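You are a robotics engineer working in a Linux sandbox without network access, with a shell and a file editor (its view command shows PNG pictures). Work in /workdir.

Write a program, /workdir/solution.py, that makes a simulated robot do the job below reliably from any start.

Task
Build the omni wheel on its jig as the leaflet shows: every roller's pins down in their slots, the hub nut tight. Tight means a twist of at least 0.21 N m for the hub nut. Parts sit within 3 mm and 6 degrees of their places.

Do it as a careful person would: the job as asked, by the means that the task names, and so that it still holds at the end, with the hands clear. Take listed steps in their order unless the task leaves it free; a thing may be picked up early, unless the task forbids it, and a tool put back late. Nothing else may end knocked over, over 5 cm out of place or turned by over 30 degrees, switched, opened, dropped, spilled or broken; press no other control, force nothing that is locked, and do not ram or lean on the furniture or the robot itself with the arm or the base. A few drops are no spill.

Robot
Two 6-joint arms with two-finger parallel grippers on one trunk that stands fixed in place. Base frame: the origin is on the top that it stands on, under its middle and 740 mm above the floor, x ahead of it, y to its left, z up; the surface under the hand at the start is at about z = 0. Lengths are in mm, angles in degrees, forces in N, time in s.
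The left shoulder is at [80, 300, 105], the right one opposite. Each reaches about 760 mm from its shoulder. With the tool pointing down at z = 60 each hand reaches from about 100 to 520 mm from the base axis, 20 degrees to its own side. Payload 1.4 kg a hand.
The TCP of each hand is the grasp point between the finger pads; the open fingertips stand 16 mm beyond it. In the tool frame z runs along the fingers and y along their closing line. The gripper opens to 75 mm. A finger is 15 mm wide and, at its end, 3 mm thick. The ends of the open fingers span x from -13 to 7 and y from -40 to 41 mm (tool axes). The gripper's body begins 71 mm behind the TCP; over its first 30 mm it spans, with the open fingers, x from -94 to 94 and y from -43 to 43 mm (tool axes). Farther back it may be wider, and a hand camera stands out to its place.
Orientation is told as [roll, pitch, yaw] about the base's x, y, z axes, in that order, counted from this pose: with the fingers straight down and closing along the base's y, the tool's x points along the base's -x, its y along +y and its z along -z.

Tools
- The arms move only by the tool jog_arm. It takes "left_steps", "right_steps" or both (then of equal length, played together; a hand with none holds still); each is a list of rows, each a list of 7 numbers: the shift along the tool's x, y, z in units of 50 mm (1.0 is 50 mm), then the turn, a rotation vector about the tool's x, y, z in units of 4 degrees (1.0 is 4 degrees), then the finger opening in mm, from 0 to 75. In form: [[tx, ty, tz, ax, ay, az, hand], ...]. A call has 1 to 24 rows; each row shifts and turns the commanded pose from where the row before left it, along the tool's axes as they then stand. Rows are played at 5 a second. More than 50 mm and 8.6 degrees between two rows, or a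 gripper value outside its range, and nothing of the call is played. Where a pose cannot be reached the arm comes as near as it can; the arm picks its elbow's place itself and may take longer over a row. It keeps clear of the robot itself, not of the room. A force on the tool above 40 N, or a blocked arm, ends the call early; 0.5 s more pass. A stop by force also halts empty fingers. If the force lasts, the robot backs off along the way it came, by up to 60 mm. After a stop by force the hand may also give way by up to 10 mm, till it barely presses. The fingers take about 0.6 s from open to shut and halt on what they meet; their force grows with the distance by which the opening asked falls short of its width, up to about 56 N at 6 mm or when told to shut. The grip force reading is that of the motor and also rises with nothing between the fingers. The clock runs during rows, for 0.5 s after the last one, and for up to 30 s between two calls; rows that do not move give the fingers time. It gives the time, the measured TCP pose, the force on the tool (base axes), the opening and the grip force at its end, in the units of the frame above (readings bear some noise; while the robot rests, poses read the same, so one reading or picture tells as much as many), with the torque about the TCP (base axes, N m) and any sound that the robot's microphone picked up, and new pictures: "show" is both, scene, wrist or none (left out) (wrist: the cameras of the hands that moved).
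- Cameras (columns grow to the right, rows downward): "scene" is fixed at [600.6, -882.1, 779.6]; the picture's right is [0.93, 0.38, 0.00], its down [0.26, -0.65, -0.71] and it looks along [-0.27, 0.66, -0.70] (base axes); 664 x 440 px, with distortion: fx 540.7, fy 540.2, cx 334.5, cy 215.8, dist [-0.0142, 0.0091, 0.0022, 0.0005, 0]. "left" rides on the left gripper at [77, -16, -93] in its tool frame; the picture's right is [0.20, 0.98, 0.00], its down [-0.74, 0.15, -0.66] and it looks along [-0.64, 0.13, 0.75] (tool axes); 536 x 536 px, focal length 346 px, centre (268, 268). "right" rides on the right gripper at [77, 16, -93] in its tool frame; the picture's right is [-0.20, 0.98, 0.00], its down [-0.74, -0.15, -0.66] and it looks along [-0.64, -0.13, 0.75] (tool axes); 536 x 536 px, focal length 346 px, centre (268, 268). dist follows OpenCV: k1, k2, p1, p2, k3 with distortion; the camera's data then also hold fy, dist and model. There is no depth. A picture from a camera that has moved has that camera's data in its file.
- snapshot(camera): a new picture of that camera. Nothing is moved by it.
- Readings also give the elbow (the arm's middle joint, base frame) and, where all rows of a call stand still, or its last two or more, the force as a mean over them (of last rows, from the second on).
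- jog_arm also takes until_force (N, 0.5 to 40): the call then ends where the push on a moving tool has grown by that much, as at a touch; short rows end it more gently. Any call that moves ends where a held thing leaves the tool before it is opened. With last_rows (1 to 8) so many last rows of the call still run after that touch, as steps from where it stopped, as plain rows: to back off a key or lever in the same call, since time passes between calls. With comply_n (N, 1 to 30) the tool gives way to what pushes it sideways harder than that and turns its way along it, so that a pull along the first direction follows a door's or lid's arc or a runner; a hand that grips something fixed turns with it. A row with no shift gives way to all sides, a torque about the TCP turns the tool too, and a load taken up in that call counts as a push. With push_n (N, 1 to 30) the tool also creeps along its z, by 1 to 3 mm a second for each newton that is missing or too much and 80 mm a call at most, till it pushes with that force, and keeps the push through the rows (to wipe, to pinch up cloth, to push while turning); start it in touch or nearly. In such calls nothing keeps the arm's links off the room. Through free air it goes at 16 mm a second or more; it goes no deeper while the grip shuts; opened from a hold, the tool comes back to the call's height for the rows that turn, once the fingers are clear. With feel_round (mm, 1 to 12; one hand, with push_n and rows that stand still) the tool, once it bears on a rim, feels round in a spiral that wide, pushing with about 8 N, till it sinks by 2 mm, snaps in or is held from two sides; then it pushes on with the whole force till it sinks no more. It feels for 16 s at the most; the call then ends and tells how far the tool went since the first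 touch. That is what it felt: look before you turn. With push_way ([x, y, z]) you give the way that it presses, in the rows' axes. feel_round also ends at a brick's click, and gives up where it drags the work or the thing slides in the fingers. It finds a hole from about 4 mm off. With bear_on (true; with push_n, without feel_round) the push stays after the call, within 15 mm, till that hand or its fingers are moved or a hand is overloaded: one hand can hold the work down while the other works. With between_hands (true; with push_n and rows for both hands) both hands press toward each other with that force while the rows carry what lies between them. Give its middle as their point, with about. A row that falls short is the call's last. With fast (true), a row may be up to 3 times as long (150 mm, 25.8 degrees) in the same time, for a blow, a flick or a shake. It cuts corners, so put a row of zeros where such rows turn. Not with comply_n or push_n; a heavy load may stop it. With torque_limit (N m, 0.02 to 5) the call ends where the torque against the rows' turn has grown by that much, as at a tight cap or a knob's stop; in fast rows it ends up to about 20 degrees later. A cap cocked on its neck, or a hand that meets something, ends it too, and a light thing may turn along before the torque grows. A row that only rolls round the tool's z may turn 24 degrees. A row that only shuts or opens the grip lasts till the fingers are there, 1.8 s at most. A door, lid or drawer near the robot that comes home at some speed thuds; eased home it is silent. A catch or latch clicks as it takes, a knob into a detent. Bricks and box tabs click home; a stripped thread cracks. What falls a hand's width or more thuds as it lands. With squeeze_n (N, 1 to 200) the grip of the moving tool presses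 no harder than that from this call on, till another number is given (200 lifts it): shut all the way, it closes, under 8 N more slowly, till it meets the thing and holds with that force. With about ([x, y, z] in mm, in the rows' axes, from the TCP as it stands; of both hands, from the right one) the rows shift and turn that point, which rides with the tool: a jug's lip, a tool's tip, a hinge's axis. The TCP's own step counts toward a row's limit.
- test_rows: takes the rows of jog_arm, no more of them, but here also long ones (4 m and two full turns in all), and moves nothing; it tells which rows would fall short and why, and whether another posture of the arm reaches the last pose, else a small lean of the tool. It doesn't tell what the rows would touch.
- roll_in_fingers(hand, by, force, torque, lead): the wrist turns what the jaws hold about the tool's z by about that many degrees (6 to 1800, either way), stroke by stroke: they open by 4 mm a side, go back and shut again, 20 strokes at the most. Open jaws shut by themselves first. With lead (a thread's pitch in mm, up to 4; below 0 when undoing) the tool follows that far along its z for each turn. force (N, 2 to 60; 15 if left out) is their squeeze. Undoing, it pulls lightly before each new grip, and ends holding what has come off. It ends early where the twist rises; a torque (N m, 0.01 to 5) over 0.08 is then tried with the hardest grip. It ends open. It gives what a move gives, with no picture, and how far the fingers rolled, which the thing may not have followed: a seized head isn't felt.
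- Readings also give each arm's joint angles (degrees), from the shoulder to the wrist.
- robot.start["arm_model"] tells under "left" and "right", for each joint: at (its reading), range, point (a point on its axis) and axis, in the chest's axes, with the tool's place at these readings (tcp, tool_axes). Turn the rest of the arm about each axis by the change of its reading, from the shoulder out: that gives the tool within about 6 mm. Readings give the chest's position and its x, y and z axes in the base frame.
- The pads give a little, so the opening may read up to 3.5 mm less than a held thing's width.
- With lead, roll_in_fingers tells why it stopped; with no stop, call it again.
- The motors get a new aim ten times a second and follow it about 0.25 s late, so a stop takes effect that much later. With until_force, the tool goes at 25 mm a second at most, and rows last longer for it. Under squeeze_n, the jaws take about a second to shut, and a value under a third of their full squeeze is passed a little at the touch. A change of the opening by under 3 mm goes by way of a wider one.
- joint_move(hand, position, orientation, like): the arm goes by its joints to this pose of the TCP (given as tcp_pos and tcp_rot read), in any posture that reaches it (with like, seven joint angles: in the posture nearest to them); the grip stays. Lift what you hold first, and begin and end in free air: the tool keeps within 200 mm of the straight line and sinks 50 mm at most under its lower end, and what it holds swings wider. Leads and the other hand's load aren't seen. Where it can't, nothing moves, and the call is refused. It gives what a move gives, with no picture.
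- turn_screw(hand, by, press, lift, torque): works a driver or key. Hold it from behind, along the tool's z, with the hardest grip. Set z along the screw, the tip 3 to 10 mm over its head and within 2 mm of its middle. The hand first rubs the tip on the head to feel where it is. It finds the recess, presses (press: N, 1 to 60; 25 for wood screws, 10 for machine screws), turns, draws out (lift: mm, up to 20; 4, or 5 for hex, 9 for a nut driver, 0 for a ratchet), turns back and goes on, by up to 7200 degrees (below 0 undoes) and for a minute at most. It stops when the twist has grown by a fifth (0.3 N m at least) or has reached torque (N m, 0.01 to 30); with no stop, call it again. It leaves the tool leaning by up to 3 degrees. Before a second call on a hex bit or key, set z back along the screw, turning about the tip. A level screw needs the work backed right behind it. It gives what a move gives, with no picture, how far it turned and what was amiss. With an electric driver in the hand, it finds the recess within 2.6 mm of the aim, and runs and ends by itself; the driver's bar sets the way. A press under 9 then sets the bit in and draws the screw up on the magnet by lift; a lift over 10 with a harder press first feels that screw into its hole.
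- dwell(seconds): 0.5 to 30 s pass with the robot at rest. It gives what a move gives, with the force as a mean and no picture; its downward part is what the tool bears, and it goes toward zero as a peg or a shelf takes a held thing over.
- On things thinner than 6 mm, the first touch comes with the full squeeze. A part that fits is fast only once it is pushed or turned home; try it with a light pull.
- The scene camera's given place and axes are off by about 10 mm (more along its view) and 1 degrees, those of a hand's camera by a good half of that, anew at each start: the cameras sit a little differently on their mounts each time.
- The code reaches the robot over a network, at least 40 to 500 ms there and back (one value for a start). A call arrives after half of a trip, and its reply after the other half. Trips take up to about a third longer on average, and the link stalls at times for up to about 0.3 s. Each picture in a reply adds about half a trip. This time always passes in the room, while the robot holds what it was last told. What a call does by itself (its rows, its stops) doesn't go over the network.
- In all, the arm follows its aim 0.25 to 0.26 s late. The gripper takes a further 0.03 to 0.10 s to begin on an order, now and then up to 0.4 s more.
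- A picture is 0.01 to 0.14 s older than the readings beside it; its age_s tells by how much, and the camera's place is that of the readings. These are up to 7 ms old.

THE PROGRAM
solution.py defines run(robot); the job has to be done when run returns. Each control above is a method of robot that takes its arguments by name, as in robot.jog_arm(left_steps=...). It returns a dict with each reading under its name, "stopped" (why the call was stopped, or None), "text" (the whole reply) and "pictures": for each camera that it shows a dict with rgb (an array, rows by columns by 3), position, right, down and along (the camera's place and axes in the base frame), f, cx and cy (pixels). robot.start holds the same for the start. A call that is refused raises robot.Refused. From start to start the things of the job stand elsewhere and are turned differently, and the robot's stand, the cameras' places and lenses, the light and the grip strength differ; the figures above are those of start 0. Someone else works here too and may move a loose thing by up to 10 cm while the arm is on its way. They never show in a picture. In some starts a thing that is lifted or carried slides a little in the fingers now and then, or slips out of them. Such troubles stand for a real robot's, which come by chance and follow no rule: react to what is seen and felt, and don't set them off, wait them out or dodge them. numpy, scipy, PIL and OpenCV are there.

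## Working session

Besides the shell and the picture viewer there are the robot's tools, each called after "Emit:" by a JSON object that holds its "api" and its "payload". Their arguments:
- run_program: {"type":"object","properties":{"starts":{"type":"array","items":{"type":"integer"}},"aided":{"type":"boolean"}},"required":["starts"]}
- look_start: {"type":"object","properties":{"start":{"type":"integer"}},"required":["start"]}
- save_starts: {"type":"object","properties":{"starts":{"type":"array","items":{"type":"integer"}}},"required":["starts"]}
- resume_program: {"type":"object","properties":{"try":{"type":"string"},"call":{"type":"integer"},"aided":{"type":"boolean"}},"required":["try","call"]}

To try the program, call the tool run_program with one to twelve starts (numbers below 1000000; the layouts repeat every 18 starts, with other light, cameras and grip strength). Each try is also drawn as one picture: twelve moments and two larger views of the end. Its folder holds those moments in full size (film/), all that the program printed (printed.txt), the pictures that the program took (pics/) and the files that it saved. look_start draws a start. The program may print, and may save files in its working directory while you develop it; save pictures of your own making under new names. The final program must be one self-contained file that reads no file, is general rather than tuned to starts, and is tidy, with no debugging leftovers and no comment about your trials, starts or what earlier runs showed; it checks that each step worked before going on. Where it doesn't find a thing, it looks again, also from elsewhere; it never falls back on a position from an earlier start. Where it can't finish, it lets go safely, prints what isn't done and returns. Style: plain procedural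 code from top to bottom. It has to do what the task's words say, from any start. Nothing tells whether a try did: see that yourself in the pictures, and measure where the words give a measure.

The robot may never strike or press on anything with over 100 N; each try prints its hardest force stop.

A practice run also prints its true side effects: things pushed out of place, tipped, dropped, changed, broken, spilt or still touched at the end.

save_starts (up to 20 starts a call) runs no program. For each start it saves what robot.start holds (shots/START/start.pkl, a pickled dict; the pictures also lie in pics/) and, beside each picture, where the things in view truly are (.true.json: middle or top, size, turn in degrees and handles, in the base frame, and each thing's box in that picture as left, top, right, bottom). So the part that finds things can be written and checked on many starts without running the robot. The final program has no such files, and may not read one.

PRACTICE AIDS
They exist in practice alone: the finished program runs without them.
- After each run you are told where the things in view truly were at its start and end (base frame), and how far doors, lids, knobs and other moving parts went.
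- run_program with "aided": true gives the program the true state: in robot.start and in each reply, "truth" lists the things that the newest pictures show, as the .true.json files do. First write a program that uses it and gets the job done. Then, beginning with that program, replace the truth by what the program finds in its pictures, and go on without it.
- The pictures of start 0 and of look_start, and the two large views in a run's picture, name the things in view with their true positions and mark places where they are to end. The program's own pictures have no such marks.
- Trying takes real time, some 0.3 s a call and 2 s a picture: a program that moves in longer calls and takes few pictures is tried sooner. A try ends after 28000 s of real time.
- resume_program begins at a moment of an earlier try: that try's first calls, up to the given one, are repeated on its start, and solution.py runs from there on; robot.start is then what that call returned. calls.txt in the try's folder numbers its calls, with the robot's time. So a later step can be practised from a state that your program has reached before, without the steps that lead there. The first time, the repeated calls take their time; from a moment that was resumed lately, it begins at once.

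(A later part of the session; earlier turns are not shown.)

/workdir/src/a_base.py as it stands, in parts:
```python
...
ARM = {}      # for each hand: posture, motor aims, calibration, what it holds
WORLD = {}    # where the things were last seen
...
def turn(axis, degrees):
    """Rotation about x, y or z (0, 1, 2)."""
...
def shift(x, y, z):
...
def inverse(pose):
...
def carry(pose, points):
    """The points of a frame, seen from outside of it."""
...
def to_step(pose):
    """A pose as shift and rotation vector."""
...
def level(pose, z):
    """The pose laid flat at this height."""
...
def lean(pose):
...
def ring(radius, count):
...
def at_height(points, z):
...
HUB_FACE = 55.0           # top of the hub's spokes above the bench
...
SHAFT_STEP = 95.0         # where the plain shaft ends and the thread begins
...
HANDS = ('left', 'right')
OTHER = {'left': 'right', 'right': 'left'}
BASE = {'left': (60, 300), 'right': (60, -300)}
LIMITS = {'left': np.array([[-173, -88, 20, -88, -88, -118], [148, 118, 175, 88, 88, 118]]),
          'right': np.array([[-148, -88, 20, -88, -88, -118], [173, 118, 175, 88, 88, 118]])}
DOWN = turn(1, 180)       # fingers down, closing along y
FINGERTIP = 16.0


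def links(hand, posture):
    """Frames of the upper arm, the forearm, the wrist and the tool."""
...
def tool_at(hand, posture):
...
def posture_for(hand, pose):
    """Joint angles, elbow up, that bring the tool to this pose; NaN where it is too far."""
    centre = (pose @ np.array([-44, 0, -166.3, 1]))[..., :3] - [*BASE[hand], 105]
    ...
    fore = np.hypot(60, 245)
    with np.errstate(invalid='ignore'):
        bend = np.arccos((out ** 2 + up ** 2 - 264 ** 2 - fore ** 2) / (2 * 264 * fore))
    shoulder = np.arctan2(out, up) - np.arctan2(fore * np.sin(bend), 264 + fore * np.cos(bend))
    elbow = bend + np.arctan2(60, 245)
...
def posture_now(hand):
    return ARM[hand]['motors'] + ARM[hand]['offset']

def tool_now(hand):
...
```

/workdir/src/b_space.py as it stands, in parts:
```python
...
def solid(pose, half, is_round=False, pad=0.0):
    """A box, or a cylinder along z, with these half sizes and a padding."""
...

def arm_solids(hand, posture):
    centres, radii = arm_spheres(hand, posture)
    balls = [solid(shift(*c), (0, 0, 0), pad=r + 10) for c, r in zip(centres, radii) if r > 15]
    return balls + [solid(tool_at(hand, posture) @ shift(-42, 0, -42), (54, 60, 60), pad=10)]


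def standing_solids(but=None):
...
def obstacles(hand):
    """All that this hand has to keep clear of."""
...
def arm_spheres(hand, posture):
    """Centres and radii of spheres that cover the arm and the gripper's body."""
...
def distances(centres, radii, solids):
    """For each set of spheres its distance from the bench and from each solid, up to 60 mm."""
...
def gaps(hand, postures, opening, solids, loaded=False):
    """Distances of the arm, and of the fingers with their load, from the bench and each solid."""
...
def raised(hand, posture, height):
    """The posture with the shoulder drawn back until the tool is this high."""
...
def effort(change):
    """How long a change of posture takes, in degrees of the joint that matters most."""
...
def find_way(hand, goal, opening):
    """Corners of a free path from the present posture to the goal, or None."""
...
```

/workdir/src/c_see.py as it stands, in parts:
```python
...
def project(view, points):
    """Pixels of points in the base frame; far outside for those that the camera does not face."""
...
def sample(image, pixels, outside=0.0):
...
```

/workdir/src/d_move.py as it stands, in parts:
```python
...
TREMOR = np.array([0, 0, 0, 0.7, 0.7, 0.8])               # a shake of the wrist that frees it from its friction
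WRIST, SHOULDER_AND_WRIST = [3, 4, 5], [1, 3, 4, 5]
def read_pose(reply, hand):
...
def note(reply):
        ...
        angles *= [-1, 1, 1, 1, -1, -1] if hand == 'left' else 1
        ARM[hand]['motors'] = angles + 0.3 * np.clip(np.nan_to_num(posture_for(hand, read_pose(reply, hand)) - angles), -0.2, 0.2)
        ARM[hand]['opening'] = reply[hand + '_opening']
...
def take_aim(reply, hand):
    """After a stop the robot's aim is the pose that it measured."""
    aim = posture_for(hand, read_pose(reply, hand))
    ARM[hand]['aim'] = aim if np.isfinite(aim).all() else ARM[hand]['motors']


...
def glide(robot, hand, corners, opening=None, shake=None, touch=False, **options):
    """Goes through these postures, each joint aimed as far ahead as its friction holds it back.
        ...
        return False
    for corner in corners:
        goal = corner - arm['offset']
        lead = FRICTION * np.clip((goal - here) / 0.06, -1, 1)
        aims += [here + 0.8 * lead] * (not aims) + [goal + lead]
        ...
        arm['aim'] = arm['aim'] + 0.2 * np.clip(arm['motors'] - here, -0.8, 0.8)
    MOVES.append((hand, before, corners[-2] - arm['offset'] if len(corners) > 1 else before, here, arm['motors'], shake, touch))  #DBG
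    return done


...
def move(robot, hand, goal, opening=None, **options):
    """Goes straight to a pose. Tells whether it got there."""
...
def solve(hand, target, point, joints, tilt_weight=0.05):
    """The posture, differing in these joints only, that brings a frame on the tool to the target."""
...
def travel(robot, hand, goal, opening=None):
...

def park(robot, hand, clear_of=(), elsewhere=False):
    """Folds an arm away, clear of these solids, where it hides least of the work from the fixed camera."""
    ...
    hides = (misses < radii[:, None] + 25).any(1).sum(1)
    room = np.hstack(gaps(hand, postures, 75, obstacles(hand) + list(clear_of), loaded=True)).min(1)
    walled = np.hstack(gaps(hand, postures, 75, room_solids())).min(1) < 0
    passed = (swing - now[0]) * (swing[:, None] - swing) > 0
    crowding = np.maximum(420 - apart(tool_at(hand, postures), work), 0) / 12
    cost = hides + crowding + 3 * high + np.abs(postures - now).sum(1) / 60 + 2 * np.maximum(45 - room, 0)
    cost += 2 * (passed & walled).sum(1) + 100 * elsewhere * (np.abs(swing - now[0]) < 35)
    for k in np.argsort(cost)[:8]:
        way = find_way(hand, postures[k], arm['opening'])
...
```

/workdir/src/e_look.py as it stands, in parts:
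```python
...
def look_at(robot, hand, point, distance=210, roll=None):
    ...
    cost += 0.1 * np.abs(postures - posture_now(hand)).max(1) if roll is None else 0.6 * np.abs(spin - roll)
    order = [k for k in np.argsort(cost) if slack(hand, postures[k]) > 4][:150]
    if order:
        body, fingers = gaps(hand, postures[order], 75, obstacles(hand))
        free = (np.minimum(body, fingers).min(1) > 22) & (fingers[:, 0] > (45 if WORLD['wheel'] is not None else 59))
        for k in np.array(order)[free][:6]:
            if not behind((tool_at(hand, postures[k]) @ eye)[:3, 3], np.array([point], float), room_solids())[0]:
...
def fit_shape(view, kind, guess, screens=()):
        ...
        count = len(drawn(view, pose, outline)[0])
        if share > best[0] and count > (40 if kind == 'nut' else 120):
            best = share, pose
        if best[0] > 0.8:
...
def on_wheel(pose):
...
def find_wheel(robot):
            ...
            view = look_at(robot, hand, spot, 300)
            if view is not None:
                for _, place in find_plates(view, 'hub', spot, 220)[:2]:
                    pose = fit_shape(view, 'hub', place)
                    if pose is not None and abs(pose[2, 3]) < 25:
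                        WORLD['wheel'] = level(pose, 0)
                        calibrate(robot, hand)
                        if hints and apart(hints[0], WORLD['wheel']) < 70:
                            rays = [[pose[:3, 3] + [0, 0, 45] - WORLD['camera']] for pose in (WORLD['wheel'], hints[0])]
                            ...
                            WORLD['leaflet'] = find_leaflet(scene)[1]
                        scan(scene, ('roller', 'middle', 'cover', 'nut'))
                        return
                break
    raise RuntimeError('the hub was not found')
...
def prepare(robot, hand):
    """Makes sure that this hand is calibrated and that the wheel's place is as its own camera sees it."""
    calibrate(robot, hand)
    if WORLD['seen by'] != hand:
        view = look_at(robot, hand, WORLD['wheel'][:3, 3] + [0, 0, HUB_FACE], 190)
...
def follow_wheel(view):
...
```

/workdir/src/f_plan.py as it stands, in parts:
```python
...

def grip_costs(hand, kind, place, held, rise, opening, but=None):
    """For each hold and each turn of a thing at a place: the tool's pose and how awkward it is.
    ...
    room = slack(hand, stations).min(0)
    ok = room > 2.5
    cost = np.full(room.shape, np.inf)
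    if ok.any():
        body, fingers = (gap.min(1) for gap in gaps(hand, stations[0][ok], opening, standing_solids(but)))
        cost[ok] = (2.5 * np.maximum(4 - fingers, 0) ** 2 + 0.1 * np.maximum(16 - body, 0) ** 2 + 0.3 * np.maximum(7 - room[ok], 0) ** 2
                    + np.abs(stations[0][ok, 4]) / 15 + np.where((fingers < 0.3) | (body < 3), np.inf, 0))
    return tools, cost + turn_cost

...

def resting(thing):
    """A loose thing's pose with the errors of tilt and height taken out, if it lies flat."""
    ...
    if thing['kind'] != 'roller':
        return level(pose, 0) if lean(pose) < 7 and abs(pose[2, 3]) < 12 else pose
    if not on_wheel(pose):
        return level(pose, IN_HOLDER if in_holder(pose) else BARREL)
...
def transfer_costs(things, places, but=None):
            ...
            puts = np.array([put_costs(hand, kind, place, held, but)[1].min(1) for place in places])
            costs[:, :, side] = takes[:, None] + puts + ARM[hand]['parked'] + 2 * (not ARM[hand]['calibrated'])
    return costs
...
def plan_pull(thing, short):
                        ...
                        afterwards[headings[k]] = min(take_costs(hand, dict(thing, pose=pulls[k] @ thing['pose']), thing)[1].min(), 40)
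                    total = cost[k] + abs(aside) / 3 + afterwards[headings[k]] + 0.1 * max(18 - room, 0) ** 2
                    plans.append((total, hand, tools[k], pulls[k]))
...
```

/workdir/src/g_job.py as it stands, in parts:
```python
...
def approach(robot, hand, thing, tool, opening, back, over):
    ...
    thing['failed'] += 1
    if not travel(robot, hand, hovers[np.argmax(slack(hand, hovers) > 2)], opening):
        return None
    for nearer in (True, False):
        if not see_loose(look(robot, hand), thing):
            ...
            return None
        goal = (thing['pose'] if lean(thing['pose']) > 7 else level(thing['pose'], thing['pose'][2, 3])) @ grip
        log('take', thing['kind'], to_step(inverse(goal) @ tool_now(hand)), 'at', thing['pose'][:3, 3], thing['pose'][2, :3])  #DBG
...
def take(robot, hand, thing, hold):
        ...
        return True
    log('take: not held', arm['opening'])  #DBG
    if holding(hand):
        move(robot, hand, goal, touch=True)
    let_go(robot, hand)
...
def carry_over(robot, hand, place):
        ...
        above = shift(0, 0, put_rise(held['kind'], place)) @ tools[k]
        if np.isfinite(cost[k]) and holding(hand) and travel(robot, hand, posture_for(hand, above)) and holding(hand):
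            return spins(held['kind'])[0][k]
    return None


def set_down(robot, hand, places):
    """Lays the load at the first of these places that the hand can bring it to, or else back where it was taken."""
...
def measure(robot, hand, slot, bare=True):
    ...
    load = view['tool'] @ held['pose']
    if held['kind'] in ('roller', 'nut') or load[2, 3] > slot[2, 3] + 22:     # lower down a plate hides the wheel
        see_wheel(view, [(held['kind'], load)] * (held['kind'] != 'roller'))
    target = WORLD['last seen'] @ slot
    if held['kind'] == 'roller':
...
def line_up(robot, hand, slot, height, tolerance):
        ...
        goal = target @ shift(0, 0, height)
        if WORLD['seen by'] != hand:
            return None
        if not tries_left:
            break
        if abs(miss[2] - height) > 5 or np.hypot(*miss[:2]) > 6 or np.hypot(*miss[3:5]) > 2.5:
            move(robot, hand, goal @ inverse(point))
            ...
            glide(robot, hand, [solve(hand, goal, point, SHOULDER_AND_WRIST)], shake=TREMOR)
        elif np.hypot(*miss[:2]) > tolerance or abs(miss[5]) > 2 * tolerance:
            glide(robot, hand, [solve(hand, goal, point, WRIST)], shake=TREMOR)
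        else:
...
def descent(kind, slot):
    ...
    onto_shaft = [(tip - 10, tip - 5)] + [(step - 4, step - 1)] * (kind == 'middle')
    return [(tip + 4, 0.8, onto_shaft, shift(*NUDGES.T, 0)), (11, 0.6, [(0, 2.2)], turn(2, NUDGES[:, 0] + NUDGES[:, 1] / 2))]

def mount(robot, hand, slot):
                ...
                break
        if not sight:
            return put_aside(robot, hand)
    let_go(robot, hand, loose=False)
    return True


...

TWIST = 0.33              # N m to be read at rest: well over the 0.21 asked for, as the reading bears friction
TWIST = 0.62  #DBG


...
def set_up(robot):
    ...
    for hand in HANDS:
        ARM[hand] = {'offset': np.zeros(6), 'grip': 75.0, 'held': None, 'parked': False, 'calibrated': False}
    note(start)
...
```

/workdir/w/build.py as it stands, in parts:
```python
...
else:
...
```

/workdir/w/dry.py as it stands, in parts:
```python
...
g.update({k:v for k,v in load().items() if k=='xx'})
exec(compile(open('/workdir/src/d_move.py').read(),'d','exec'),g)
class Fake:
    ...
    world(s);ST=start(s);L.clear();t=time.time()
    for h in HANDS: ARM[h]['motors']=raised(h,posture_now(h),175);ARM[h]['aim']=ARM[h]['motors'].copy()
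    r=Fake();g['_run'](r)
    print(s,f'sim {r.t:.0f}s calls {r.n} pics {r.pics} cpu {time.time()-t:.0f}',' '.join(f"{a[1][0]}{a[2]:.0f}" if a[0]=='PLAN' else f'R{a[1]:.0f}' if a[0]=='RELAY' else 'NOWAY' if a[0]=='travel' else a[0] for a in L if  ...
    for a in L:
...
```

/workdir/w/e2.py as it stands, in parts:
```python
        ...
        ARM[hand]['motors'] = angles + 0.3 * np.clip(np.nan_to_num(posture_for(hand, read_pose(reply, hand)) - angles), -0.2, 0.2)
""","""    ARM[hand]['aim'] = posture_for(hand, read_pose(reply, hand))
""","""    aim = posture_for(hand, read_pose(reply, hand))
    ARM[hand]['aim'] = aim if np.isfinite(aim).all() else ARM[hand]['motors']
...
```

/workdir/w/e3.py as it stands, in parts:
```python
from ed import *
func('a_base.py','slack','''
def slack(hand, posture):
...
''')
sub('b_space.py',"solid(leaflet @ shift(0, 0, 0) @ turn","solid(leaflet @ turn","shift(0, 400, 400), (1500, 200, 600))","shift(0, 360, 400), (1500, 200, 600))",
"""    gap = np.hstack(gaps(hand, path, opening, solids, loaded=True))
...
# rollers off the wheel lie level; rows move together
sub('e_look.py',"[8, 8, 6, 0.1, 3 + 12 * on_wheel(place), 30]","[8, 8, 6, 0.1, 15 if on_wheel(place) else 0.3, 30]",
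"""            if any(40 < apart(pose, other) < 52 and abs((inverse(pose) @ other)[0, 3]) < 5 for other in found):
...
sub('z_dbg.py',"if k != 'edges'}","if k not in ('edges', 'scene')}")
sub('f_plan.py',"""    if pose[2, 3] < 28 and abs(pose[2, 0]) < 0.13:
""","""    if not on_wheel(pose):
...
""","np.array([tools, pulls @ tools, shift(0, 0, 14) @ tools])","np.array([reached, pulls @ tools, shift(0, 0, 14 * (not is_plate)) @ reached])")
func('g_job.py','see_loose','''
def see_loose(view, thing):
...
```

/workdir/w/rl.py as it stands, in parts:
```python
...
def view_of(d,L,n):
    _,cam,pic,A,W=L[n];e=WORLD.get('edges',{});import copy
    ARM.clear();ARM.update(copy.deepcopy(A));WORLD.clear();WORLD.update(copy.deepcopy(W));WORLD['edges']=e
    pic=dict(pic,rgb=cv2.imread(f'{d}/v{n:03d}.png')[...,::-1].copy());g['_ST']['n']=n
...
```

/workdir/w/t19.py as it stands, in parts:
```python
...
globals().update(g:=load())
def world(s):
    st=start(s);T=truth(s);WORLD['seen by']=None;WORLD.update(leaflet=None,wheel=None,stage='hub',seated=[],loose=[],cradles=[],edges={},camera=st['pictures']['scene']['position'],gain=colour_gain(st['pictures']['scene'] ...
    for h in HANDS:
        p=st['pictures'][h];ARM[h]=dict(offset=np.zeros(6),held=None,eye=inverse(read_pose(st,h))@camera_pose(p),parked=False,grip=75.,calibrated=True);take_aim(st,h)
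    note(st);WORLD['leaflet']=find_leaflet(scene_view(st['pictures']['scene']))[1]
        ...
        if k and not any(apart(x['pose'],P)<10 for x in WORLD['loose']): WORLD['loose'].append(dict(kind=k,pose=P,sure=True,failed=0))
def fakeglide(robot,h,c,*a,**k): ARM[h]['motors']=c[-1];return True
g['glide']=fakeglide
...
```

```bash
cd /workdir/w; cp -r ../src ../w/src_bak_0600; cat > e1.py <<'EOF'
from ed import *
sub('a_base.py',
'''FINGERTIP = 16.0
''','''READY = np.array([0, 25, 74, 81, 0, 0.0])     # about this posture the readings of the TCP's place are true
FINGERTIP = 16.0
''',
'''that bring the tool to this pose; NaN where it is too far."""''','''that bring the tool to this pose; the elbow is straight where it is too far."""''',
'''    with np.errstate(invalid='ignore'):
        bend = np.arccos((out ** 2 + up ** 2 - 264 ** 2 - fore ** 2) / (2 * 264 * fore))
''','''    bend = np.arccos(np.clip((out ** 2 + up ** 2 - 264 ** 2 - fore ** 2) / (2 * 264 * fore), -1, 1))
''')
func('a_base.py','slack','''
def true_posture(hand, motors):
    """The posture that the arm is in when its motors read so."""
    return posture_for(hand, shift(*ARM[hand]['shift']) @ tool_at(hand, motors)) + ARM[hand]['offset']


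def motors_for(hand, posture):
    return posture_for(hand, shift(*-ARM[hand]['shift']) @ tool_at(hand, posture - ARM[hand]['offset']))


def slack(hand, posture):
    """Degrees left till a joint's limit, or till the robot would refuse to come nearer to a shoulder or the mast."""
    motors = motors_for(hand, posture)
    to_limits = np.minimum(np.minimum(motors, posture) - LIMITS[hand][0], LIMITS[hand][1] - np.maximum(motors, posture))
    wrist, tool = links(hand, motors)[2:]
    points = np.concatenate([carry(tool, np.array([[82, 16 if hand == 'right' else -16, -99], [-44, 0, -166], [-80, 0, -90]])),
                             carry(wrist, np.array([[-70, 0, 65]]))], -2)
    mast = (13 - 0.34 * np.maximum(points[..., 2:] - 98, 0)) * [1, 0]
    keep_off = (BASE[hand], [84, 60, 0, 0]), (BASE[OTHER[hand]], [84, 100, 95, 84]), (mast, [42, 65, 45, 65])
    room = np.min([np.linalg.norm(points[..., :2] - axis, axis=-1) - least for axis, least in keep_off], 0)
    return np.minimum(to_limits.min(-1), room.min(-1) / 3)
''')
sub('a_base.py',"return ARM[hand]['motors'] + ARM[hand]['offset']","return true_posture(hand, ARM[hand]['motors'])")
sub('d_move.py',
"np.clip(np.nan_to_num(posture_for(hand, read_pose(reply, hand)) - angles), -0.2, 0.2)","np.clip(posture_for(hand, read_pose(reply, hand)) - angles, -0.2, 0.2)",
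'''    aim = posture_for(hand, read_pose(reply, hand))
    ARM[hand]['aim'] = aim if np.isfinite(aim).all() else ARM[hand]['motors']
''','''    ARM[hand]['aim'] = posture_for(hand, read_pose(reply, hand))
''',
'''    for corner in corners:
        goal = corner - arm['offset']
''','''    for goal in motors_for(hand, np.array(corners)):
''',
"corners[-2] - arm['offset'] if len","motors_for(hand, corners[-2]) if len",
'''touch))  #DBG
    return done
''','''touch))  #DBG
    return done or (not touch and effort(arm['motors'] - here) < 2.5)
''')
sub('e_look.py',
"    order = [k for k in np.argsort(cost) if slack(hand, postures[k]) > 4][:150]\n    if order:",
"    order = np.argsort(cost)\n    order = order[slack(hand, postures[order]) > 4][:150]\n    if len(order):",
"np.array(order)[free][:6]","order[free][:6]",
"                        calibrate(robot, hand)\n","                        calibrate(robot, hand, 30)\n",
'''                        scan(scene, ('roller', 'middle', 'cover', 'nut'))
                        return
''','''                        scan(scene, ('roller', 'middle', 'cover', 'nut'))
                        return calibrate(robot, OTHER[hand], 4)
''',
'''    """Makes sure that this hand is calibrated and that the wheel's place is as its own camera sees it."""
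    calibrate(robot, hand)
''','''    """Makes sure that the wheel's place is as this hand's own camera sees it."""
''',
'''        if view is not None:
            see_wheel(view)
    park''','''        if view is not None:
            follow_wheel(view)
    park''',
'''        if share > best[0] and count > (40 if kind == 'nut' else 120):
''','''        brass = sample(view['brass'], project(view, carry(pose, np.vstack([at_height(ring(9, 8), z) for z in (6, 14)])))).mean()
        if share > best[0] and (count > 40 and brass > 0.2 if kind == 'nut' else count > 120):
''')
func('e_look.py','calibrate','''
def calibrate(robot, hand, doubt):
    """Learns how far the arm is from its readings, by looking at the wheel, whose place is known within so many mm."""
    arm, wheel, sights = ARM[hand], WORLD['wheel'], []
    first = np.copysign(90, posture_now(hand)[5])
    for roll, distance in ((first, 260), (first, 170), (first / 3, 210), (-first / 3, 160), (-first, 190)):
        view = look_at(robot, hand, WORLD['wheel'][:3, 3] + [0, 0, HUB_FACE], distance, roll)
        if view is not None and follow_wheel(view):
            sights.append((arm['motors'], inverse(view['tool']) @ WORLD['last seen'] @ shift(0, 0, HUB_FACE)))

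    def misses(x):
        arm['offset'] = x[:6].copy()
        arm['shift'] = (tool_at(hand, READY) - tool_at(hand, READY + x[:6]))[:3, 3] + x[6:9]
        WORLD['wheel'] = wheel @ shift(x[9], x[10], 0) @ turn(2, x[11])
        face = inverse(WORLD['wheel'] @ shift(0, 0, HUB_FACE))
        errors = [to_step(face @ tool_at(hand, true_posture(hand, motors)) @ seen) / [1, 1, 1, 0.4, 0.4, 0.4] for motors, seen in sights]
        return np.concatenate(errors + [x / [0.4, 0.4, 0.6, 4, 3, 4, 1.5, 1.5, 1.5, doubt, doubt, doubt / 4]])

    misses(least_squares(misses, np.zeros(12), loss='soft_l1', f_scale=2).x)
    log('calib', hand, len(sights), arm['offset'], arm['shift'], to_step(WORLD['wheel']))  #DBG
''')
sub('f_plan.py',
'''    ok = room > 2.5
''','''    ok = room > 1
''',
''' + 0.3 * np.maximum(7 - room[ok], 0) ** 2
                    + np.abs(stations[0][ok, 4]) / 15 + np.where((fingers < 0.3) | (body < 3), np.inf, 0))
''',''' + 0.8 * np.maximum(6 - room[ok], 0) ** 2
                    + np.abs(stations[0][ok, 4]) / 15 + shunned(hand, stations[0][ok]) + np.where((fingers < 0.3) | (body < 3), np.inf, 0))
''',
'''def grip_costs(''','''def shun(hand, tool):
    """Notes a pose of the tool at which something went wrong."""
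    ARM[hand]['shunned'].append(posture_for(hand, tool))
    log('SHUN', hand, ARM[hand]['shunned'][-1])  #DBG


def shunned(hand, postures):
    """A cost for being near such poses."""
    return sum(np.maximum(24 - 1.5 * effort(postures - posture), 0) for posture in ARM[hand]['shunned'])


def grip_costs(''',
" + ARM[hand]['parked'] + 2 * (not ARM[hand]['calibrated'])"," + 2 * ARM[hand]['parked']",
'''        return level(pose, 0) if lean(pose) < 7 and abs(pose[2, 3]) < 12 else pose
''','''        return level(pose, 0) if lies_flat(thing) and abs(pose[2, 3]) < 12 else shift(0, 0, max(-pose[2, 3], 0)) @ pose
''',
'''def resting(''','''def lies_flat(thing):
    return lean(thing['pose']) < (18 if thing['kind'] == 'nut' and not on_wheel(thing['pose']) else 7)


def resting(''',
"total = cost[k] + abs(aside) / 3 + afterwards[headings[k]] + 0.1 * max(18 - room, 0) ** 2","total = cost[k] + abs(aside) / 3 + afterwards[headings[k]] + 0.1 * max(18 - room, 0) ** 2 + shunned(hand, stations[0, k])")
sub('g_job.py',
'''opening):
        return None
    for nearer''','''opening):
        return shun(hand, tool)
    for nearer''',
"goal = (thing['pose'] if lean(thing['pose']) > 7 else level(thing['pose'], thing['pose'][2, 3])) @ grip","goal = (level(thing['pose'], thing['pose'][2, 3]) if lies_flat(thing) else thing['pose']) @ grip",
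'''    log('take: not held', arm['opening'])  #DBG
''','''    log('take: not held', arm['opening'])  #DBG
    shun(hand, goal)
''',
'''        if np.isfinite(cost[k]) and holding(hand) and travel(robot, hand, posture_for(hand, above)) and holding(hand):
            return spins(held['kind'])[0][k]
    return None
''','''        if np.isfinite(cost[k]) and holding(hand) and travel(robot, hand, posture_for(hand, above)) and holding(hand):
            return spins(held['kind'])[0][k]
        if holding(hand):
            shun(hand, tools[k] if np.isfinite(cost[k]) else held['from'] @ inverse(held['pose']))
    return None
''',
'''    if held['kind'] in ('roller', 'nut') or load[2, 3] > slot[2, 3] + 22:     # lower down a plate hides the wheel
        see_wheel(view, [(held['kind'], load)] * (held['kind'] != 'roller'))
''','''    if held['kind'] in ('roller', 'nut') or load[2, 3] > SHAFT_STEP + 5:     # lower down a plate hides the wheel
        see_wheel(view, [(held['kind'], load)] * (held['kind'] != 'roller'))
    if held['kind'] in ('roller', 'nut') and WORLD['seen by'] != hand:
        follow_wheel(view)
''',
'''        if WORLD['seen by'] != hand:
            return None
        if not tries_left:
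            break
        if abs(miss[2]''','''        if WORLD['seen by'] != hand and tries_left < 5:
            return None
        if not tries_left:
            break
        if WORLD['seen by'] != hand:
            move(robot, hand, shift(0, 0, 12) @ tool_now(hand))
        elif abs(miss[2]''',
"or abs(miss[5]) > 2 * tolerance:\n            glide(robot, hand, [solve(hand, goal, point, WRIST)], shake=TREMOR)","or abs(miss[5]) > min(2 * tolerance, 1.4):\n            glide(robot, hand, [solve(hand, goal, point, WRIST)], shake=TREMOR)",
"(11, 0.6, [(0, 2.2)]","(11, 1.3, [(0, 2.2)]",
'''        if not sight:
            return put_aside(robot, hand)
''','''        if not sight:
            if holding(hand):
                shun(hand, WORLD['wheel'] @ slot @ inverse(ARM[hand]['held']['pose']))
            return put_aside(robot, hand)
''',
"{'offset': np.zeros(6), 'grip': 75.0, 'held': None, 'parked': False, 'calibrated': False}","{'offset': np.zeros(6), 'shift': np.zeros(3), 'grip': 75.0, 'held': None, 'parked': False, 'shunned': []}",
'''TWIST = 0.33              # N m to be read at rest: well over the 0.21 asked for, as the reading bears friction
TWIST = 0.62  #DBG
''','''TWIST = 0.45              # N m to be read at rest: well over the 0.21 asked for, as the reading bears friction
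''')
EOF
python3 e1.py
python3 - <<'EOF'
import re
s=open('/workdir/w/t19.py').read()
s=s.replace("ARM[h]=dict(offset=np.zeros(6),held=None,","o=np.array(OFF,float);ARM[h]=dict(offset=o,shift=(tool_at(h,READY)-tool_at(h,READY+o))[:3,3],shunned=[],held=None,").replace("def world(s):","OFF=eval(os.environ.get('OFF','[0]*6'))\ndef world(s):").replace("ARM[h]['motors']=c[-1];return True","ARM[h]['motors']=motors_for(h,c[-1]);return True")
open('/workdir/w/t19.py','w').write(s)
s=open('/workdir/w/dry.py').read()
s=s.replace("ARM[h]['motors']=raised(h,posture_now(h),175);","ARM[h]['motors']=motors_for(h,raised(h,posture_now(h),175));").replace("if a[0] in('PLAN','RELAY','PUT ASIDE','pulled')","if a[0] in('PLAN','RELAY','PUT ASIDE','pulled','SHUN','NOPLAN')")
open('/workdir/w/dry.py','w').write(s)
s=open('/workdir/w/rl.py').read()
s=s.replace("WORLD.clear();WORLD.update(copy","[(a.setdefault('shift',np.zeros(3)),a.setdefault('shunned',[])) for a in ARM.values()];WORLD.clear();WORLD.update(copy")
open('/workdir/w/rl.py','w').write(s)
EOF
(timeout 560 python3 dry.py "range(0,9)" > d1.txt 2>&1 &) ; timeout 560 python3 dry.py "range(9,18)" > d2.txt 2>&1; sleep 5; cat d1.txt d2.txt
```

```text
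The wheel is built; the nut took a twist of 0.70 N m.
9 sim 559s calls 213 pics 122 cpu 19 r0 r0 r0 r0 r4 m3 r0 r0 r2 r10 r13 c0 n4
The wheel is built; the nut took a twist of 0.70 N m.
10 sim 515s calls 201 pics 118 cpu 21 r0 r0 r0 r0 r0 m8 r0 r1 r1 r2 r4 c2 n5
The wheel is built; the nut took a twist of 0.70 N m.
11 sim 532s calls 207 pics 123 cpu 19 r0 r0 r0 r0 r0 m2 r0 r0 r2 r2 r10 c4 n2
The wheel is built; the nut took a twist of 0.70 N m.
12 sim 524s calls 211 pics 127 cpu 16 r0 r0 r0 r0 r0 m3 r0 r0 r2 r4 r9 c42 R13 c2 n6
The wheel is built; the nut took a twist of 0.70 N m.
13 sim 524s calls 210 pics 126 cpu 16 r0 r0 r0 r0 r0 m2 r1 r2 r4 r13 r20 c41 R13 c2 n3
The wheel is built; the nut took a twist of 0.70 N m.
14 sim 516s calls 201 pics 119 cpu 17 r0 r0 r0 r0 r0 m1 r0 r0 r0 r0 r0 c8 n1
The wheel is built; the nut took a twist of 0.70 N m.
15 sim 653s calls 235 pics 134 cpu 19 r0 r1 r2 r3 r6 m9 r0 r7 r9 r11 r22 c10 ninf pulled n9
The wheel is built; the nut took a twist of 0.70 N m.
16 sim 543s calls 213 pics 125 cpu 17 r0 r0 r0 r0 r0 m3 r0 r0 r1 r3 r18 c10 ninf pulled n10
The wheel is built; the nut took a twist of 0.70 N m.
17 sim 537s calls 206 pics 119 cpu 15 r0 r0 r0 r0 r1 m2 r0 r0 r0 r2 r3 c0 n1
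```

```bash
cd /workdir/w; sleep 30; grep -v "^The wheel" d1.txt; (OFF="[0,0,0,-5,1.5,5]" timeout 500 python3 dry.py "range(0,18)" > d1.txt 2>&1 &) ; OFF="[0,0,0,5.5,-1.5,-5]" timeout 500 python3 dry.py "range(0,18)" > d2.txt 2>&1; sleep 25; grep -hv "^The wheel" d1.txt d2.txt
```

```text
0 sim 516s calls 209 pics 125 cpu 15 r0 r0 r0 r0 r0 m2 r0 r1 r0 r5 r7 c22 R11 c2 n6
1 sim 561s calls 218 pics 126 cpu 17 r0 r0 r0 r0 r0 m36 R10 m1 r0 r0 r0 r0 r0 c0 n1
2 sim 568s calls 220 pics 125 cpu 38 r0 r0 r0 r0 r0 m36 R11 m2 r0 r0 r0 r0 r1 c0 n11 NOWAY SHUN NOWAY SHUN NOWAY SHUN PUT ASIDE NOWAY SHUN NOWAY SHUN NOWAY SHUN
3 sim 554s calls 214 pics 126 cpu 20 r0 r0 r0 r0 r0 m44 R15 m2 r0 r0 r1 r1 r2 c2 n2
4 sim 503s calls 197 pics 118 cpu 19 r0 r0 r0 r0 r0 m2 r0 r0 r1 r1 r1 c2 n4
5 sim 685s calls 251 pics 143 cpu 17 r0 r2 r2 r3 r2 minf pulled m47 R25 m11 r0 r4 r4 r13 r15 c10 n5
6 sim 514s calls 201 pics 119 cpu 18 r0 r0 r0 r0 r0 m2 r0 r0 r0 r0 r0 c0 n1
7 sim 522s calls 202 pics 118 cpu 19 r0 r0 r0 r0 r0 m8 r0 r0 r1 r2 r9 c2 n2
8 sim 510s calls 201 pics 118 cpu 15 r0 r0 r0 r0 r0 m2 r1 r1 r2 r3 r7 c0 n1
0 sim 532s calls 213 pics 126 cpu 14 r0 r0 r0 r0 r0 m2 r0 r1 r2 r5 r7 c22 R11 c2 n6
1 sim 567s calls 218 pics 125 cpu 16 r0 r0 r0 r0 r0 m36 R10 m1 r0 r0 r0 r0 r0 c0 n1
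2 sim 564s calls 216 pics 126 cpu 19 r0 r0 r0 r0 r0 m36 R11 m2 r0 r0 r0 r0 r1 c0 n11
3 sim 554s calls 213 pics 125 cpu 17 r0 r0 r0 r0 r0 m44 R15 m2 r0 r0 r1 r1 r2 c2 n3
4 sim 516s calls 199 pics 119 cpu 17 r0 r0 r0 r0 r0 m2 r0 r0 r1 r1 r1 c2 n5
5 sim 685s calls 250 pics 143 cpu 17 r0 r2 r2 r3 r2 minf pulled m47 R25 m11 r0 r4 r4 r13 r16 c10 n5
6 sim 515s calls 201 pics 118 cpu 17 r0 r0 r0 r0 r0 m2 r0 r0 r0 r0 r2 c0 n1
7 sim 551s calls 208 pics 120 cpu 18 r0 r0 r0 r0 r0 m8 r0 r0 r1 r1 r14 c4 n3
8 sim 515s calls 201 pics 118 cpu 14 r0 r0 r0 r0 r0 m2 r1 r2 r3 r3 r10 c0 n1
9 sim 508s calls 199 pics 118 cpu 14 r0 r0 r0 r0 r0 m1 r0 r0 r3 r5 r17 c0 n4
10 sim 514s calls 200 pics 118 cpu 19 r0 r0 r0 r0 r0 m8 r0 r0 r1 r2 r9 c2 n5
11 sim 528s calls 205 pics 122 cpu 17 r0 r0 r0 r0 r0 m2 r0 r0 r2 r5 r11 c4 n4
12 sim 521s calls 211 pics 126 cpu 15 r0 r0 r0 r0 r0 m3 r0 r1 r2 r5 r7 c42 R13 c2 n6
13 sim 522s calls 209 pics 125 cpu 14 r0 r0 r0 r0 r0 m2 r1 r2 r4 r13 r20 c41 R13 c2 n3
14 sim 514s calls 200 pics 118 cpu 15 r0 r0 r0 r0 r0 m1 r0 r0 r0 r0 r1 c8 n1
15 sim 657s calls 235 pics 135 cpu 19 r0 r1 r2 r3 r6 m9 r0 r7 r9 r11 r22 c10 ninf pulled n9
16 sim 515s calls 206 pics 123 cpu 17 r0 r0 r0 r0 r4 m3 r0 r1 r2 r4 r5 c8 ninf pulled n10
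17 sim 527s calls 202 pics 118 cpu 14 r0 r0 r0 r0 r0 m2 r0 r0 r0 r2 r3 c0 n3
```

```bash
cd /workdir/w; cat d2.txt | head; cat > t49.py <<'EOF'
import sys;sys.argv=['x','[]']
exec(open('/workdir/w/dry.py').read())
s=2;world(s);ST=start(s)
for h in HANDS: ARM[h]['motors']=motors_for(h,raised(h,posture_now(h),175));ARM[h]['aim']=ARM[h]['motors'].copy()
tr=g['travel']
def travel(robot,h,goal,opening=None):
    ok=tr(robot,h,goal,opening)
    if not ok:
        q=posture_now(h);print(h,'now',q,slack(h,q),tool_now(h)[:3,3],'goal',goal,slack(h,goal));pickle.dump((ARM,WORLD,h,goal),open('/tmp/x.pkl','wb'))
        for p in (q,goal,raised(h,q,110),raised(h,q,200)): print(p,slack(h,p),[(x.min().round(1),x.argmin()) for x in gaps(h,p[None],30,obstacles(h),True)])
        raise SystemExit
    return ok
g['travel']=travel
g['_run'](Fake())
EOF
python3 t49.py; OFF="[0,0,0,5.5,-1.5,-5]" timeout 200 python3 -u dry.py "range(0,6)"
```

```text
The wheel is built; the nut took a twist of 0.70 N m.
0 sim 532s calls 213 pics 126 cpu 14 r0 r0 r0 r0 r0 m2 r0 r1 r2 r5 r7 c22 R11 c2 n6
The wheel is built; the nut took a twist of 0.70 N m.
1 sim 567s calls 218 pics 125 cpu 16 r0 r0 r0 r0 r0 m36 R10 m1 r0 r0 r0 r0 r0 c0 n1
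The wheel is built; the nut took a twist of 0.70 N m.
2 sim 564s calls 216 pics 126 cpu 19 r0 r0 r0 r0 r0 m36 R11 m2 r0 r0 r0 r0 r1 c0 n11
The wheel is built; the nut took a twist of 0.70 N m.
3 sim 554s calls 213 pics 125 cpu 17 r0 r0 r0 r0 r0 m44 R15 m2 r0 r0 r1 r1 r2 c2 n3
The wheel is built; the nut took a twist of 0.70 N m.
4 sim 516s calls 199 pics 119 cpu 17 r0 r0 r0 r0 r0 m2 r0 r0 r1 r1 r1 c2 n5
left now [-64.5  58.8  37.5  65.9 -30.3 -56.5] 17.461318108016897 [ 341.5 -169.9   42.7] goal [-20.6  -7.5 111.7  40.9  -3.2  -4.6] 44.86445272411206
[-64.5  58.8  37.5  65.9 -30.3 -56.5] 17.461318108016897 [(np.float64(-5.0), np.int64(88)), (np.float64(13.4), np.int64(9))]
[-20.6  -7.5 111.7  40.9  -3.2  -4.6] 44.86445272411206 [(np.float64(60.0), np.int64(0)), (np.float64(12.5), np.int64(15))]
[-64.5  51.3  37.5  65.9 -30.3 -56.5] 17.461318108016897 [(np.float64(-21.8), np.int64(88)), (np.float64(21.9), np.int64(9))]
[-64.5  40.8  37.5  65.9 -30.3 -56.5] 17.461318108016897 [(np.float64(-38.0), np.int64(88)), (np.float64(46.6), np.int64(9))]
The wheel is built; the nut took a twist of 0.70 N m.
0 sim 532s calls 213 pics 126 cpu 15 r0 r0 r0 r0 r0 m2 r0 r1 r2 r5 r7 c22 R11 c2 n6
The wheel is built; the nut took a twist of 0.70 N m.
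1 sim 567s calls 218 pics 125 cpu 16 r0 r0 r0 r0 r0 m36 R10 m1 r0 r0 r0 r0 r0 c0 n1
The wheel is built; the nut took a twist of 0.70 N m.
2 sim 572s calls 220 pics 126 cpu 30 r0 r0 r0 r0 r0 m36 R11 m2 r0 r0 r0 r0 r1 c0 n11 NOWAY SHUN NOWAY SHUN NOWAY SHUN PUT ASIDE NOWAY SHUN
The wheel is built; the nut took a twist of 0.70 N m.
3 sim 554s calls 213 pics 125 cpu 18 r0 r0 r0 r0 r0 m44 R15 m2 r0 r0 r1 r1 r2 c2 n3
The wheel is built; the nut took a twist of 0.70 N m.
4 sim 516s calls 199 pics 119 cpu 18 r0 r0 r0 r0 r0 m2 r0 r0 r1 r1 r1 c2 n5
The wheel is built; the nut took a twist of 0.70 N m.
5 sim 685s calls 250 pics 143 cpu 18 r0 r2 r2 r3 r2 minf pulled m47 R25 m11 r0 r4 r4 r13 r16 c10 n5
```

```bash
cd /workdir/w; grep -hv "^The wheel" d1.txt; cat > t50.py <<'EOF'
from t19 import *
A,W,h,goal=pickle.load(open('/tmp/x.pkl','rb'));ARM.update(A);WORLD.update(W)
o=OTHER[h];q=posture_now(o);print(q,tool_now(o)[:3,3])
g['log']=print
c,r=arm_spheres(h,posture_now(h));sol=arm_solids(o,q)
D=distances(c[:,None],r[:1]*0,sol)[:,1:]-r[:,None];i,j=np.unravel_index(D.argmin(),D.shape);print(i,c[i],r[i],j,sol[j][0][:3,3],sol[j][3])
park(None,o,sum((arm_solids(h,q) for q in np.linspace(posture_now(h),goal,4)),[]))
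EOF
python3 t50.py
```

```text
0 sim 600s calls 228 pics 132 cpu 14 r0 r0 r1 r1 r12 m8 r0 r1 r3 r5 r9 c36 R18 c8 n7
1 sim 547s calls 214 pics 126 cpu 16 r0 r0 r0 r0 r0 m42 R13 m2 r0 r0 r0 r0 r0 c2 n2
2 sim 676s calls 250 pics 133 cpu 77 r0 r0 r0 r1 r1 m42 R15 m5 r0 r1 r1 r1 r5 c2 n11 NOWAY SHUN NOWAY SHUN NOWAY SHUN PUT ASIDE NOWAY SHUN NOWAY SHUN NOWAY SHUN NOWAY SHUN NOWAY SHUN NOWAY SHUN NOWAY SHUN NOWAY SHUN NOWAY SHUN NOWAY SHUN NOWAY SHUN NOWAY SHUN NOWAY SHUN NOWAY SHUN NOWAY SHUN NOWAY SHUN NOWAY SHUN
3 sim 612s calls 226 pics 132 cpu 17 r0 r0 r0 r1 r2 m45 R22 m9 r0 r0 r3 r4 r4 c4 n3
4 sim 573s calls 212 pics 125 cpu 17 r0 r0 r0 r1 r2 m8 r0 r0 r4 r4 r4 c4 n4
5 sim 673s calls 248 pics 143 cpu 15 r1 r1 r2 r4 r5 minf pulled m45 R37 m24 r1 r7 r7 r14 r17 c16 R18 n5
6 sim 580s calls 215 pics 125 cpu 16 r0 r0 r0 r0 r0 m4 r0 r0 r1 r1 r2 c8 n3
7 sim 589s calls 215 pics 125 cpu 18 r0 r0 r0 r2 r7 m22 R18 r0 r0 r3 r3 r4 c4 n3
8 sim 575s calls 214 pics 126 cpu 13 r0 r0 r0 r1 r3 m4 r1 r2 r3 r4 r14 c9 n3
9 sim 603s calls 220 pics 129 cpu 14 r0 r0 r0 r0 r0 m2 r0 r4 r5 r6 r10 c4 n5
10 sim 584s calls 216 pics 125 cpu 19 r0 r0 r0 r2 r5 m16 R17 r0 r0 r3 r3 r4 c4 n5
11 sim 597s calls 220 pics 129 cpu 17 r0 r0 r1 r1 r2 m9 r0 r1 r2 r8 r14 c10 n6
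12 sim 594s calls 225 pics 133 cpu 14 r0 r0 r1 r2 r2 m8 r1 r2 r2 r9 r9 c43 R20 c8 n9
13 sim 594s calls 223 pics 132 cpu 15 r0 r0 r2 r2 r3 m8 r0 r1 r11 r16 r23 c41 R19 c8 n4
14 sim 573s calls 219 pics 125 cpu 17 r0 r0 r0 r0 r0 m2 r0 r0 r0 r0 r1 c22 R10 c4 n2
15 sim 622s calls 233 pics 136 cpu 16 r0 r3 r4 r3 r8 m24 r2 r6 r16 r17 r33 c14 ninf pulled n9
16 sim 645s calls 240 pics 139 cpu 16 r0 r0 r1 r2 r2 m9 r0 r1 r2 r8 r9 c22 R16 c10 ninf pulled n13
17 sim 588s calls 217 pics 127 cpu 14 r0 r0 r0 r1 r1 m8 r1 r1 r2 r3 r5 c2 n3
[ 70.0 -28.0  90.0  68.0   0.0  80.0] [109.4 -37.7 345.8]
7 [225.9 -48.5 281.8] 42.0 18 [138.8 -77.7 378.4] 10
park right [ 70.0 -28.0  90.0  68.0   0.0  80.0] True
```

```bash
cd /workdir/w; cat >> t50.py <<'EOF'
import inspect
src=open('/workdir/src/d_move.py').read();a=src.index('def park');src=src[a:].replace("    for k in np.argsort(cost)[:8]:","    print(np.c_[postures[:,[0,1,5]],hides,crowding,room,walled,cost][np.argsort(cost)[:14]]);print(np.c_[postures[:,[0,1,5]],hides,crowding,room,walled,cost][2::6])\n    for k in np.argsort(cost)[:8]:")
exec(src,g);print(to_step(WORLD['leaflet']),WORLD['camera'])
g['park'](None,o,sum((arm_solids(h,q) for q in np.linspace(posture_now(h),goal,4)),[]))
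EOF
python3 t50.py
```

```text
[ 70.0 -28.0  90.0  68.0   0.0  80.0] [109.4 -37.7 345.8]
7 [225.9 -48.5 281.8] 42.0 18 [138.8 -77.7 378.4] 10
park right [ 70.0 -28.0  90.0  68.0   0.0  80.0] True
[ 500.0   36.0    0.0   -0.0   -0.0 -136.0] [  73.9  463.8 1415.5]
[[ 70.0 -28.0  80.0   0.0   7.3  50.5   0.0  10.3]
 [  0.0 -28.0  80.0   0.0   0.0  23.3   0.0  47.6]
 [ 20.0 -28.0 -80.0   0.0   0.0  22.8   0.0  51.0]
 [ 10.0 -28.0  80.0   0.0   2.1  19.8   0.0  56.5]
 [  0.0 -28.0   0.0   0.0   0.0  18.5   0.0  58.5]
 [ 60.0 -28.0  80.0   0.0   9.2  21.8   0.0  58.8]
 [ 10.0 -28.0   0.0   0.0   0.0  17.3   0.0  60.8]
 [ 30.0 -28.0 -80.0   0.0   2.6  16.6   0.0  65.7]
 [ 10.0 -28.0 -80.0   0.0   0.0   8.3   0.0  80.1]
 [ 70.0 -28.0   0.0   0.0   7.0   5.1   0.0  91.1]
 [ 70.0 -28.0 -80.0   0.0  10.0   3.2   0.0  99.3]
 [ 50.0 -28.0  80.0   0.0  10.0   1.7   0.0 100.0]
 [-10.0 -28.0  80.0   0.0   0.0   0.8   0.0 100.7]
 [ 70.0 -18.0   0.0   3.0   2.6  -4.8   0.0 107.2]]
[[  70.0  -18.0    0.0    3.0    2.6   -4.8    0.0  107.2]
 [  60.0  -18.0    0.0    2.0    3.1  -24.4    0.0  146.1]
 [  50.0  -18.0    0.0    2.0    2.9  -39.1    0.0  175.5]
 [  40.0  -18.0    0.0    0.0    2.0  -47.8    0.0  190.2]
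 [  30.0  -18.0    0.0    0.0    0.6  -43.3    0.0  179.8]
 [  20.0  -18.0    0.0    0.0    0.0  -36.3    0.0  165.5]
 [  10.0  -18.0    0.0    0.0    0.0  -36.1    0.0  165.2]
 [   0.0  -18.0    0.0    0.0    0.0  -23.6    1.0  140.4]
 [ -10.0  -18.0    0.0    0.0    0.0  -32.9    1.0  167.2]
 [ -20.0  -18.0    0.0    0.0    0.0  -56.8    1.0  225.0]
 [ -30.0  -18.0    0.0    0.0    0.0  -73.3    1.0  270.4]
 [ -40.0  -18.0    0.0    0.0    0.0  -82.2    1.0  300.2]
 [ -50.0  -18.0    0.0    0.0    0.0  -83.0    1.0  314.0]
 [ -60.0  -18.0    0.0    0.0    0.0  -75.7    1.0  311.7]
 [ -70.0  -18.0    0.0    0.0    0.0  -60.7    1.0  293.7]
 [ -80.0  -18.0    0.0    0.0    0.0  -38.2    1.0  261.0]
 [ -90.0  -18.0    0.0    0.0    0.0   -9.1    1.0  214.9]
 [-100.0  -18.0    0.0    0.0    0.0   25.8    0.0  153.1]
 [-110.0  -18.0    0.0    0.0    0.0   60.0    0.0  119.0]
 [-120.0  -18.0    0.0    0.0    0.0   60.0    0.0  121.2]
 [-130.0  -18.0    0.0    0.0    0.0   60.0    0.0  121.3]
 [-140.0  -18.0    0.0    0.0    0.0   60.0    0.0  121.5]]
park right [ 70.0 -28.0  90.0  68.0   0.0  80.0] True
```

```bash
cd /workdir; ls shots/2/pics; cp shots/2/pics/000_scene.png w/a.png
```

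```text
000_left.json
000_left.png
000_left.true.json
000_right.json
000_right.png
000_right.true.json
000_scene.json
000_scene.png
000_scene.true.json
```

View /workdir/w/a.png

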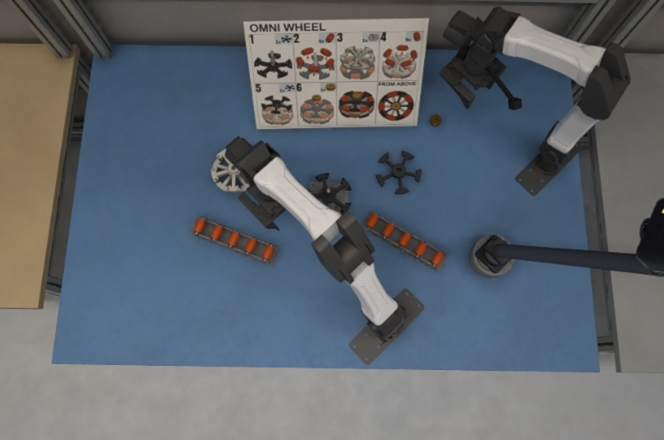

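```bash
cd /workdir/w; cat > e2.py <<'EOF'
from ed import *
func('b_space.py','arm_solids','''
def arm_solids(hand, posture):
    tool = tool_at(hand, posture)
    balls = [solid(shift(*centre), (0, 0, 0), pad=radius + 10) for centre, radius in zip(*arm_spheres(hand, posture)) if radius > 15]
    return balls + [solid(tool @ shift(-42, 0, -75), (52, 54, 27), pad=10), solid(tool @ shift(-18, 0, -16), (26, 46, 32), pad=10)]
''')
func('d_move.py','travel','''
def travel(robot, hand, goal, opening=None, onward=None):
    """Goes to a posture by a free path. Tells whether it got there.

    The other arm makes room for that, and for the pose to which the tool will go on.
    """
    other, width = OTHER[hand], max(opening or 0, ARM[hand]['opening'])
    stays = np.array([goal] if onward is None else [goal, posture_for(hand, onward)])
    room = min(gap[:, 1:].min() for gap in gaps(hand, stays, width, arm_solids(other, posture_now(other)), loaded=True))
    way = find_way(hand, goal, width) if room > 35 else None
    for elsewhere in (False, True):
        if way is None:
            passed = [*np.linspace(posture_now(hand), goal, 4), *stays[1:]]
            park(robot, other, [part for posture in passed for part in arm_solids(hand, posture)], elsewhere)
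            way = find_way(hand, goal, width)
    log('travel', hand, goal.round(), 'no way' if way is None else len(way))  #DBG
    ARM[hand]['parked'] = False
    return way is not None and glide(robot, hand, way, opening)
''')
sub('d_move.py',"    room = np.hstack(gaps(hand, postures, 75, obstacles(hand) + list(clear_of), loaded=True)).min(1)\n",
"    room, planned = (np.hstack(gaps(hand, postures, 75, solids, loaded=True)).min(1) for solids in (obstacles(hand), clear_of))\n",
"2 * np.maximum(45 - room, 0)","2 * np.maximum(45 - np.minimum(room, planned), 0)",
"    for k in np.argsort(cost)[:8]:","    for k in [k for k in np.argsort(cost) if room[k] > 12][:8]:")
sub('g_job.py',"hovers[np.argmax(slack(hand, hovers) > 2)], opening):","hovers[np.argmax(slack(hand, hovers) > 2)], opening, tool):",
"travel(robot, hand, posture_for(hand, above)) and holding(hand):\n            return spins","travel(robot, hand, posture_for(hand, above), onward=tools[k]) and holding(hand):\n            return spins")
EOF
python3 e2.py; (OFF="[0,0,0,-5,1.5,5]" timeout 570 python3 -u dry.py "[2,2,17,7,10,3,4,5,15,8,12]" > d1.txt 2>&1 &) ; timeout 570 python3 -u dry.py "[2,2,2,17,7,10,3,4,5,15,16,1]" > d2.txt 2>&1; sleep 5; grep -hv "^The wheel" d1.txt d2.txt
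```

```text
2 sim 630s calls 229 pics 133 cpu 20 r0 r0 r0 r1 r1 m42 R15 m5 r0 r1 r1 r1 r5 c2 n11
2 sim 632s calls 230 pics 133 cpu 20 r0 r0 r0 r1 r1 m42 R15 m5 r0 r1 r1 r1 r5 c2 n11
17 sim 588s calls 217 pics 127 cpu 15 r0 r0 r0 r1 r1 m8 r1 r1 r2 r3 r5 c2 n3
7 sim 588s calls 214 pics 125 cpu 20 r0 r0 r0 r2 r7 m22 R18 r0 r0 r3 r3 r4 c4 n3
10 sim 584s calls 216 pics 125 cpu 20 r0 r0 r0 r2 r5 m16 R17 r0 r0 r3 r3 r4 c4 n5
3 sim 612s calls 226 pics 132 cpu 19 r0 r0 r0 r1 r2 m45 R22 m9 r0 r0 r3 r4 r4 c4 n3
4 sim 573s calls 212 pics 125 cpu 19 r0 r0 r0 r1 r2 m8 r0 r0 r4 r4 r4 c4 n4
5 sim 670s calls 247 pics 143 cpu 17 r1 r1 r2 r4 r5 minf pulled m45 R37 m24 r1 r7 r7 r14 r17 c16 R18 n5
15 sim 617s calls 231 pics 135 cpu 18 r0 r3 r4 r3 r8 m24 r2 r6 r16 r17 r33 c14 ninf pulled n9
8 sim 575s calls 214 pics 126 cpu 15 r0 r0 r0 r1 r3 m4 r1 r2 r3 r4 r14 c9 n3
12 sim 594s calls 225 pics 133 cpu 15 r0 r0 r1 r2 r2 m8 r1 r2 r2 r9 r9 c43 R20 c8 n9
2 sim 558s calls 213 pics 125 cpu 20 r0 r0 r0 r0 r0 m36 R11 m2 r0 r0 r0 r0 r1 c0 n11
2 sim 560s calls 214 pics 125 cpu 20 r0 r0 r0 r0 r0 m36 R11 m2 r0 r0 r0 r0 r1 c0 n11
2 sim 565s calls 215 pics 125 cpu 25 r0 r0 r0 r0 r0 m36 R11 m2 r0 r0 r0 r0 r1 c0 n11
17 sim 531s calls 204 pics 119 cpu 16 r0 r0 r0 r0 r1 m2 r0 r0 r0 r2 r3 c0 n1
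7 sim 520s calls 201 pics 118 cpu 19 r0 r0 r0 r0 r0 m8 r0 r0 r1 r2 r9 c2 n2
10 sim 517s calls 202 pics 118 cpu 21 r0 r0 r0 r0 r0 m8 r0 r1 r1 r2 r4 c2 n5
3 sim 554s calls 214 pics 126 cpu 20 r0 r0 r0 r0 r0 m44 R15 m2 r0 r0 r1 r1 r2 c2 n2
4 sim 503s calls 197 pics 118 cpu 20 r0 r0 r0 r0 r0 m2 r0 r0 r1 r1 r1 c2 n4
5 sim 683s calls 250 pics 143 cpu 19 r0 r2 r2 r3 r2 minf pulled m47 R25 m11 r0 r4 r4 r13 r15 c10 n5
15 sim 653s calls 235 pics 134 cpu 20 r0 r1 r2 r3 r6 m9 r0 r7 r9 r11 r22 c10 ninf pulled n9
16 sim 543s calls 213 pics 125 cpu 18 r0 r0 r0 r0 r0 m3 r0 r0 r1 r3 r18 c10 ninf pulled n10
1 sim 561s calls 218 pics 126 cpu 18 r0 r0 r0 r0 r0 m36 R10 m1 r0 r0 r0 r0 r0 c0 n1
```

```bash
cd /workdir; python3 w/build.py; python3 w/lint.py
```

```text
2097 lines
unused local star one
unused local find_way shoulder
unused local find_way elbow
unused local find_way wrist
unused local find_way roll
unused local slide dx
unused local slide dy
unused local outline width
unused local find_eye opening
unused local sweep_spots view
unused local sweep_spots reach
unused local misses face
unused local check_rollers layer
unused local transfer_costs but
unused local plan_strokes easy
unused local true name
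unused local checkpoint robot
unused local resumed robot
unused local lambda r
unused local lambda r
unused local lambda l
unused local lambda r
unused local lambda k
unused set()
```

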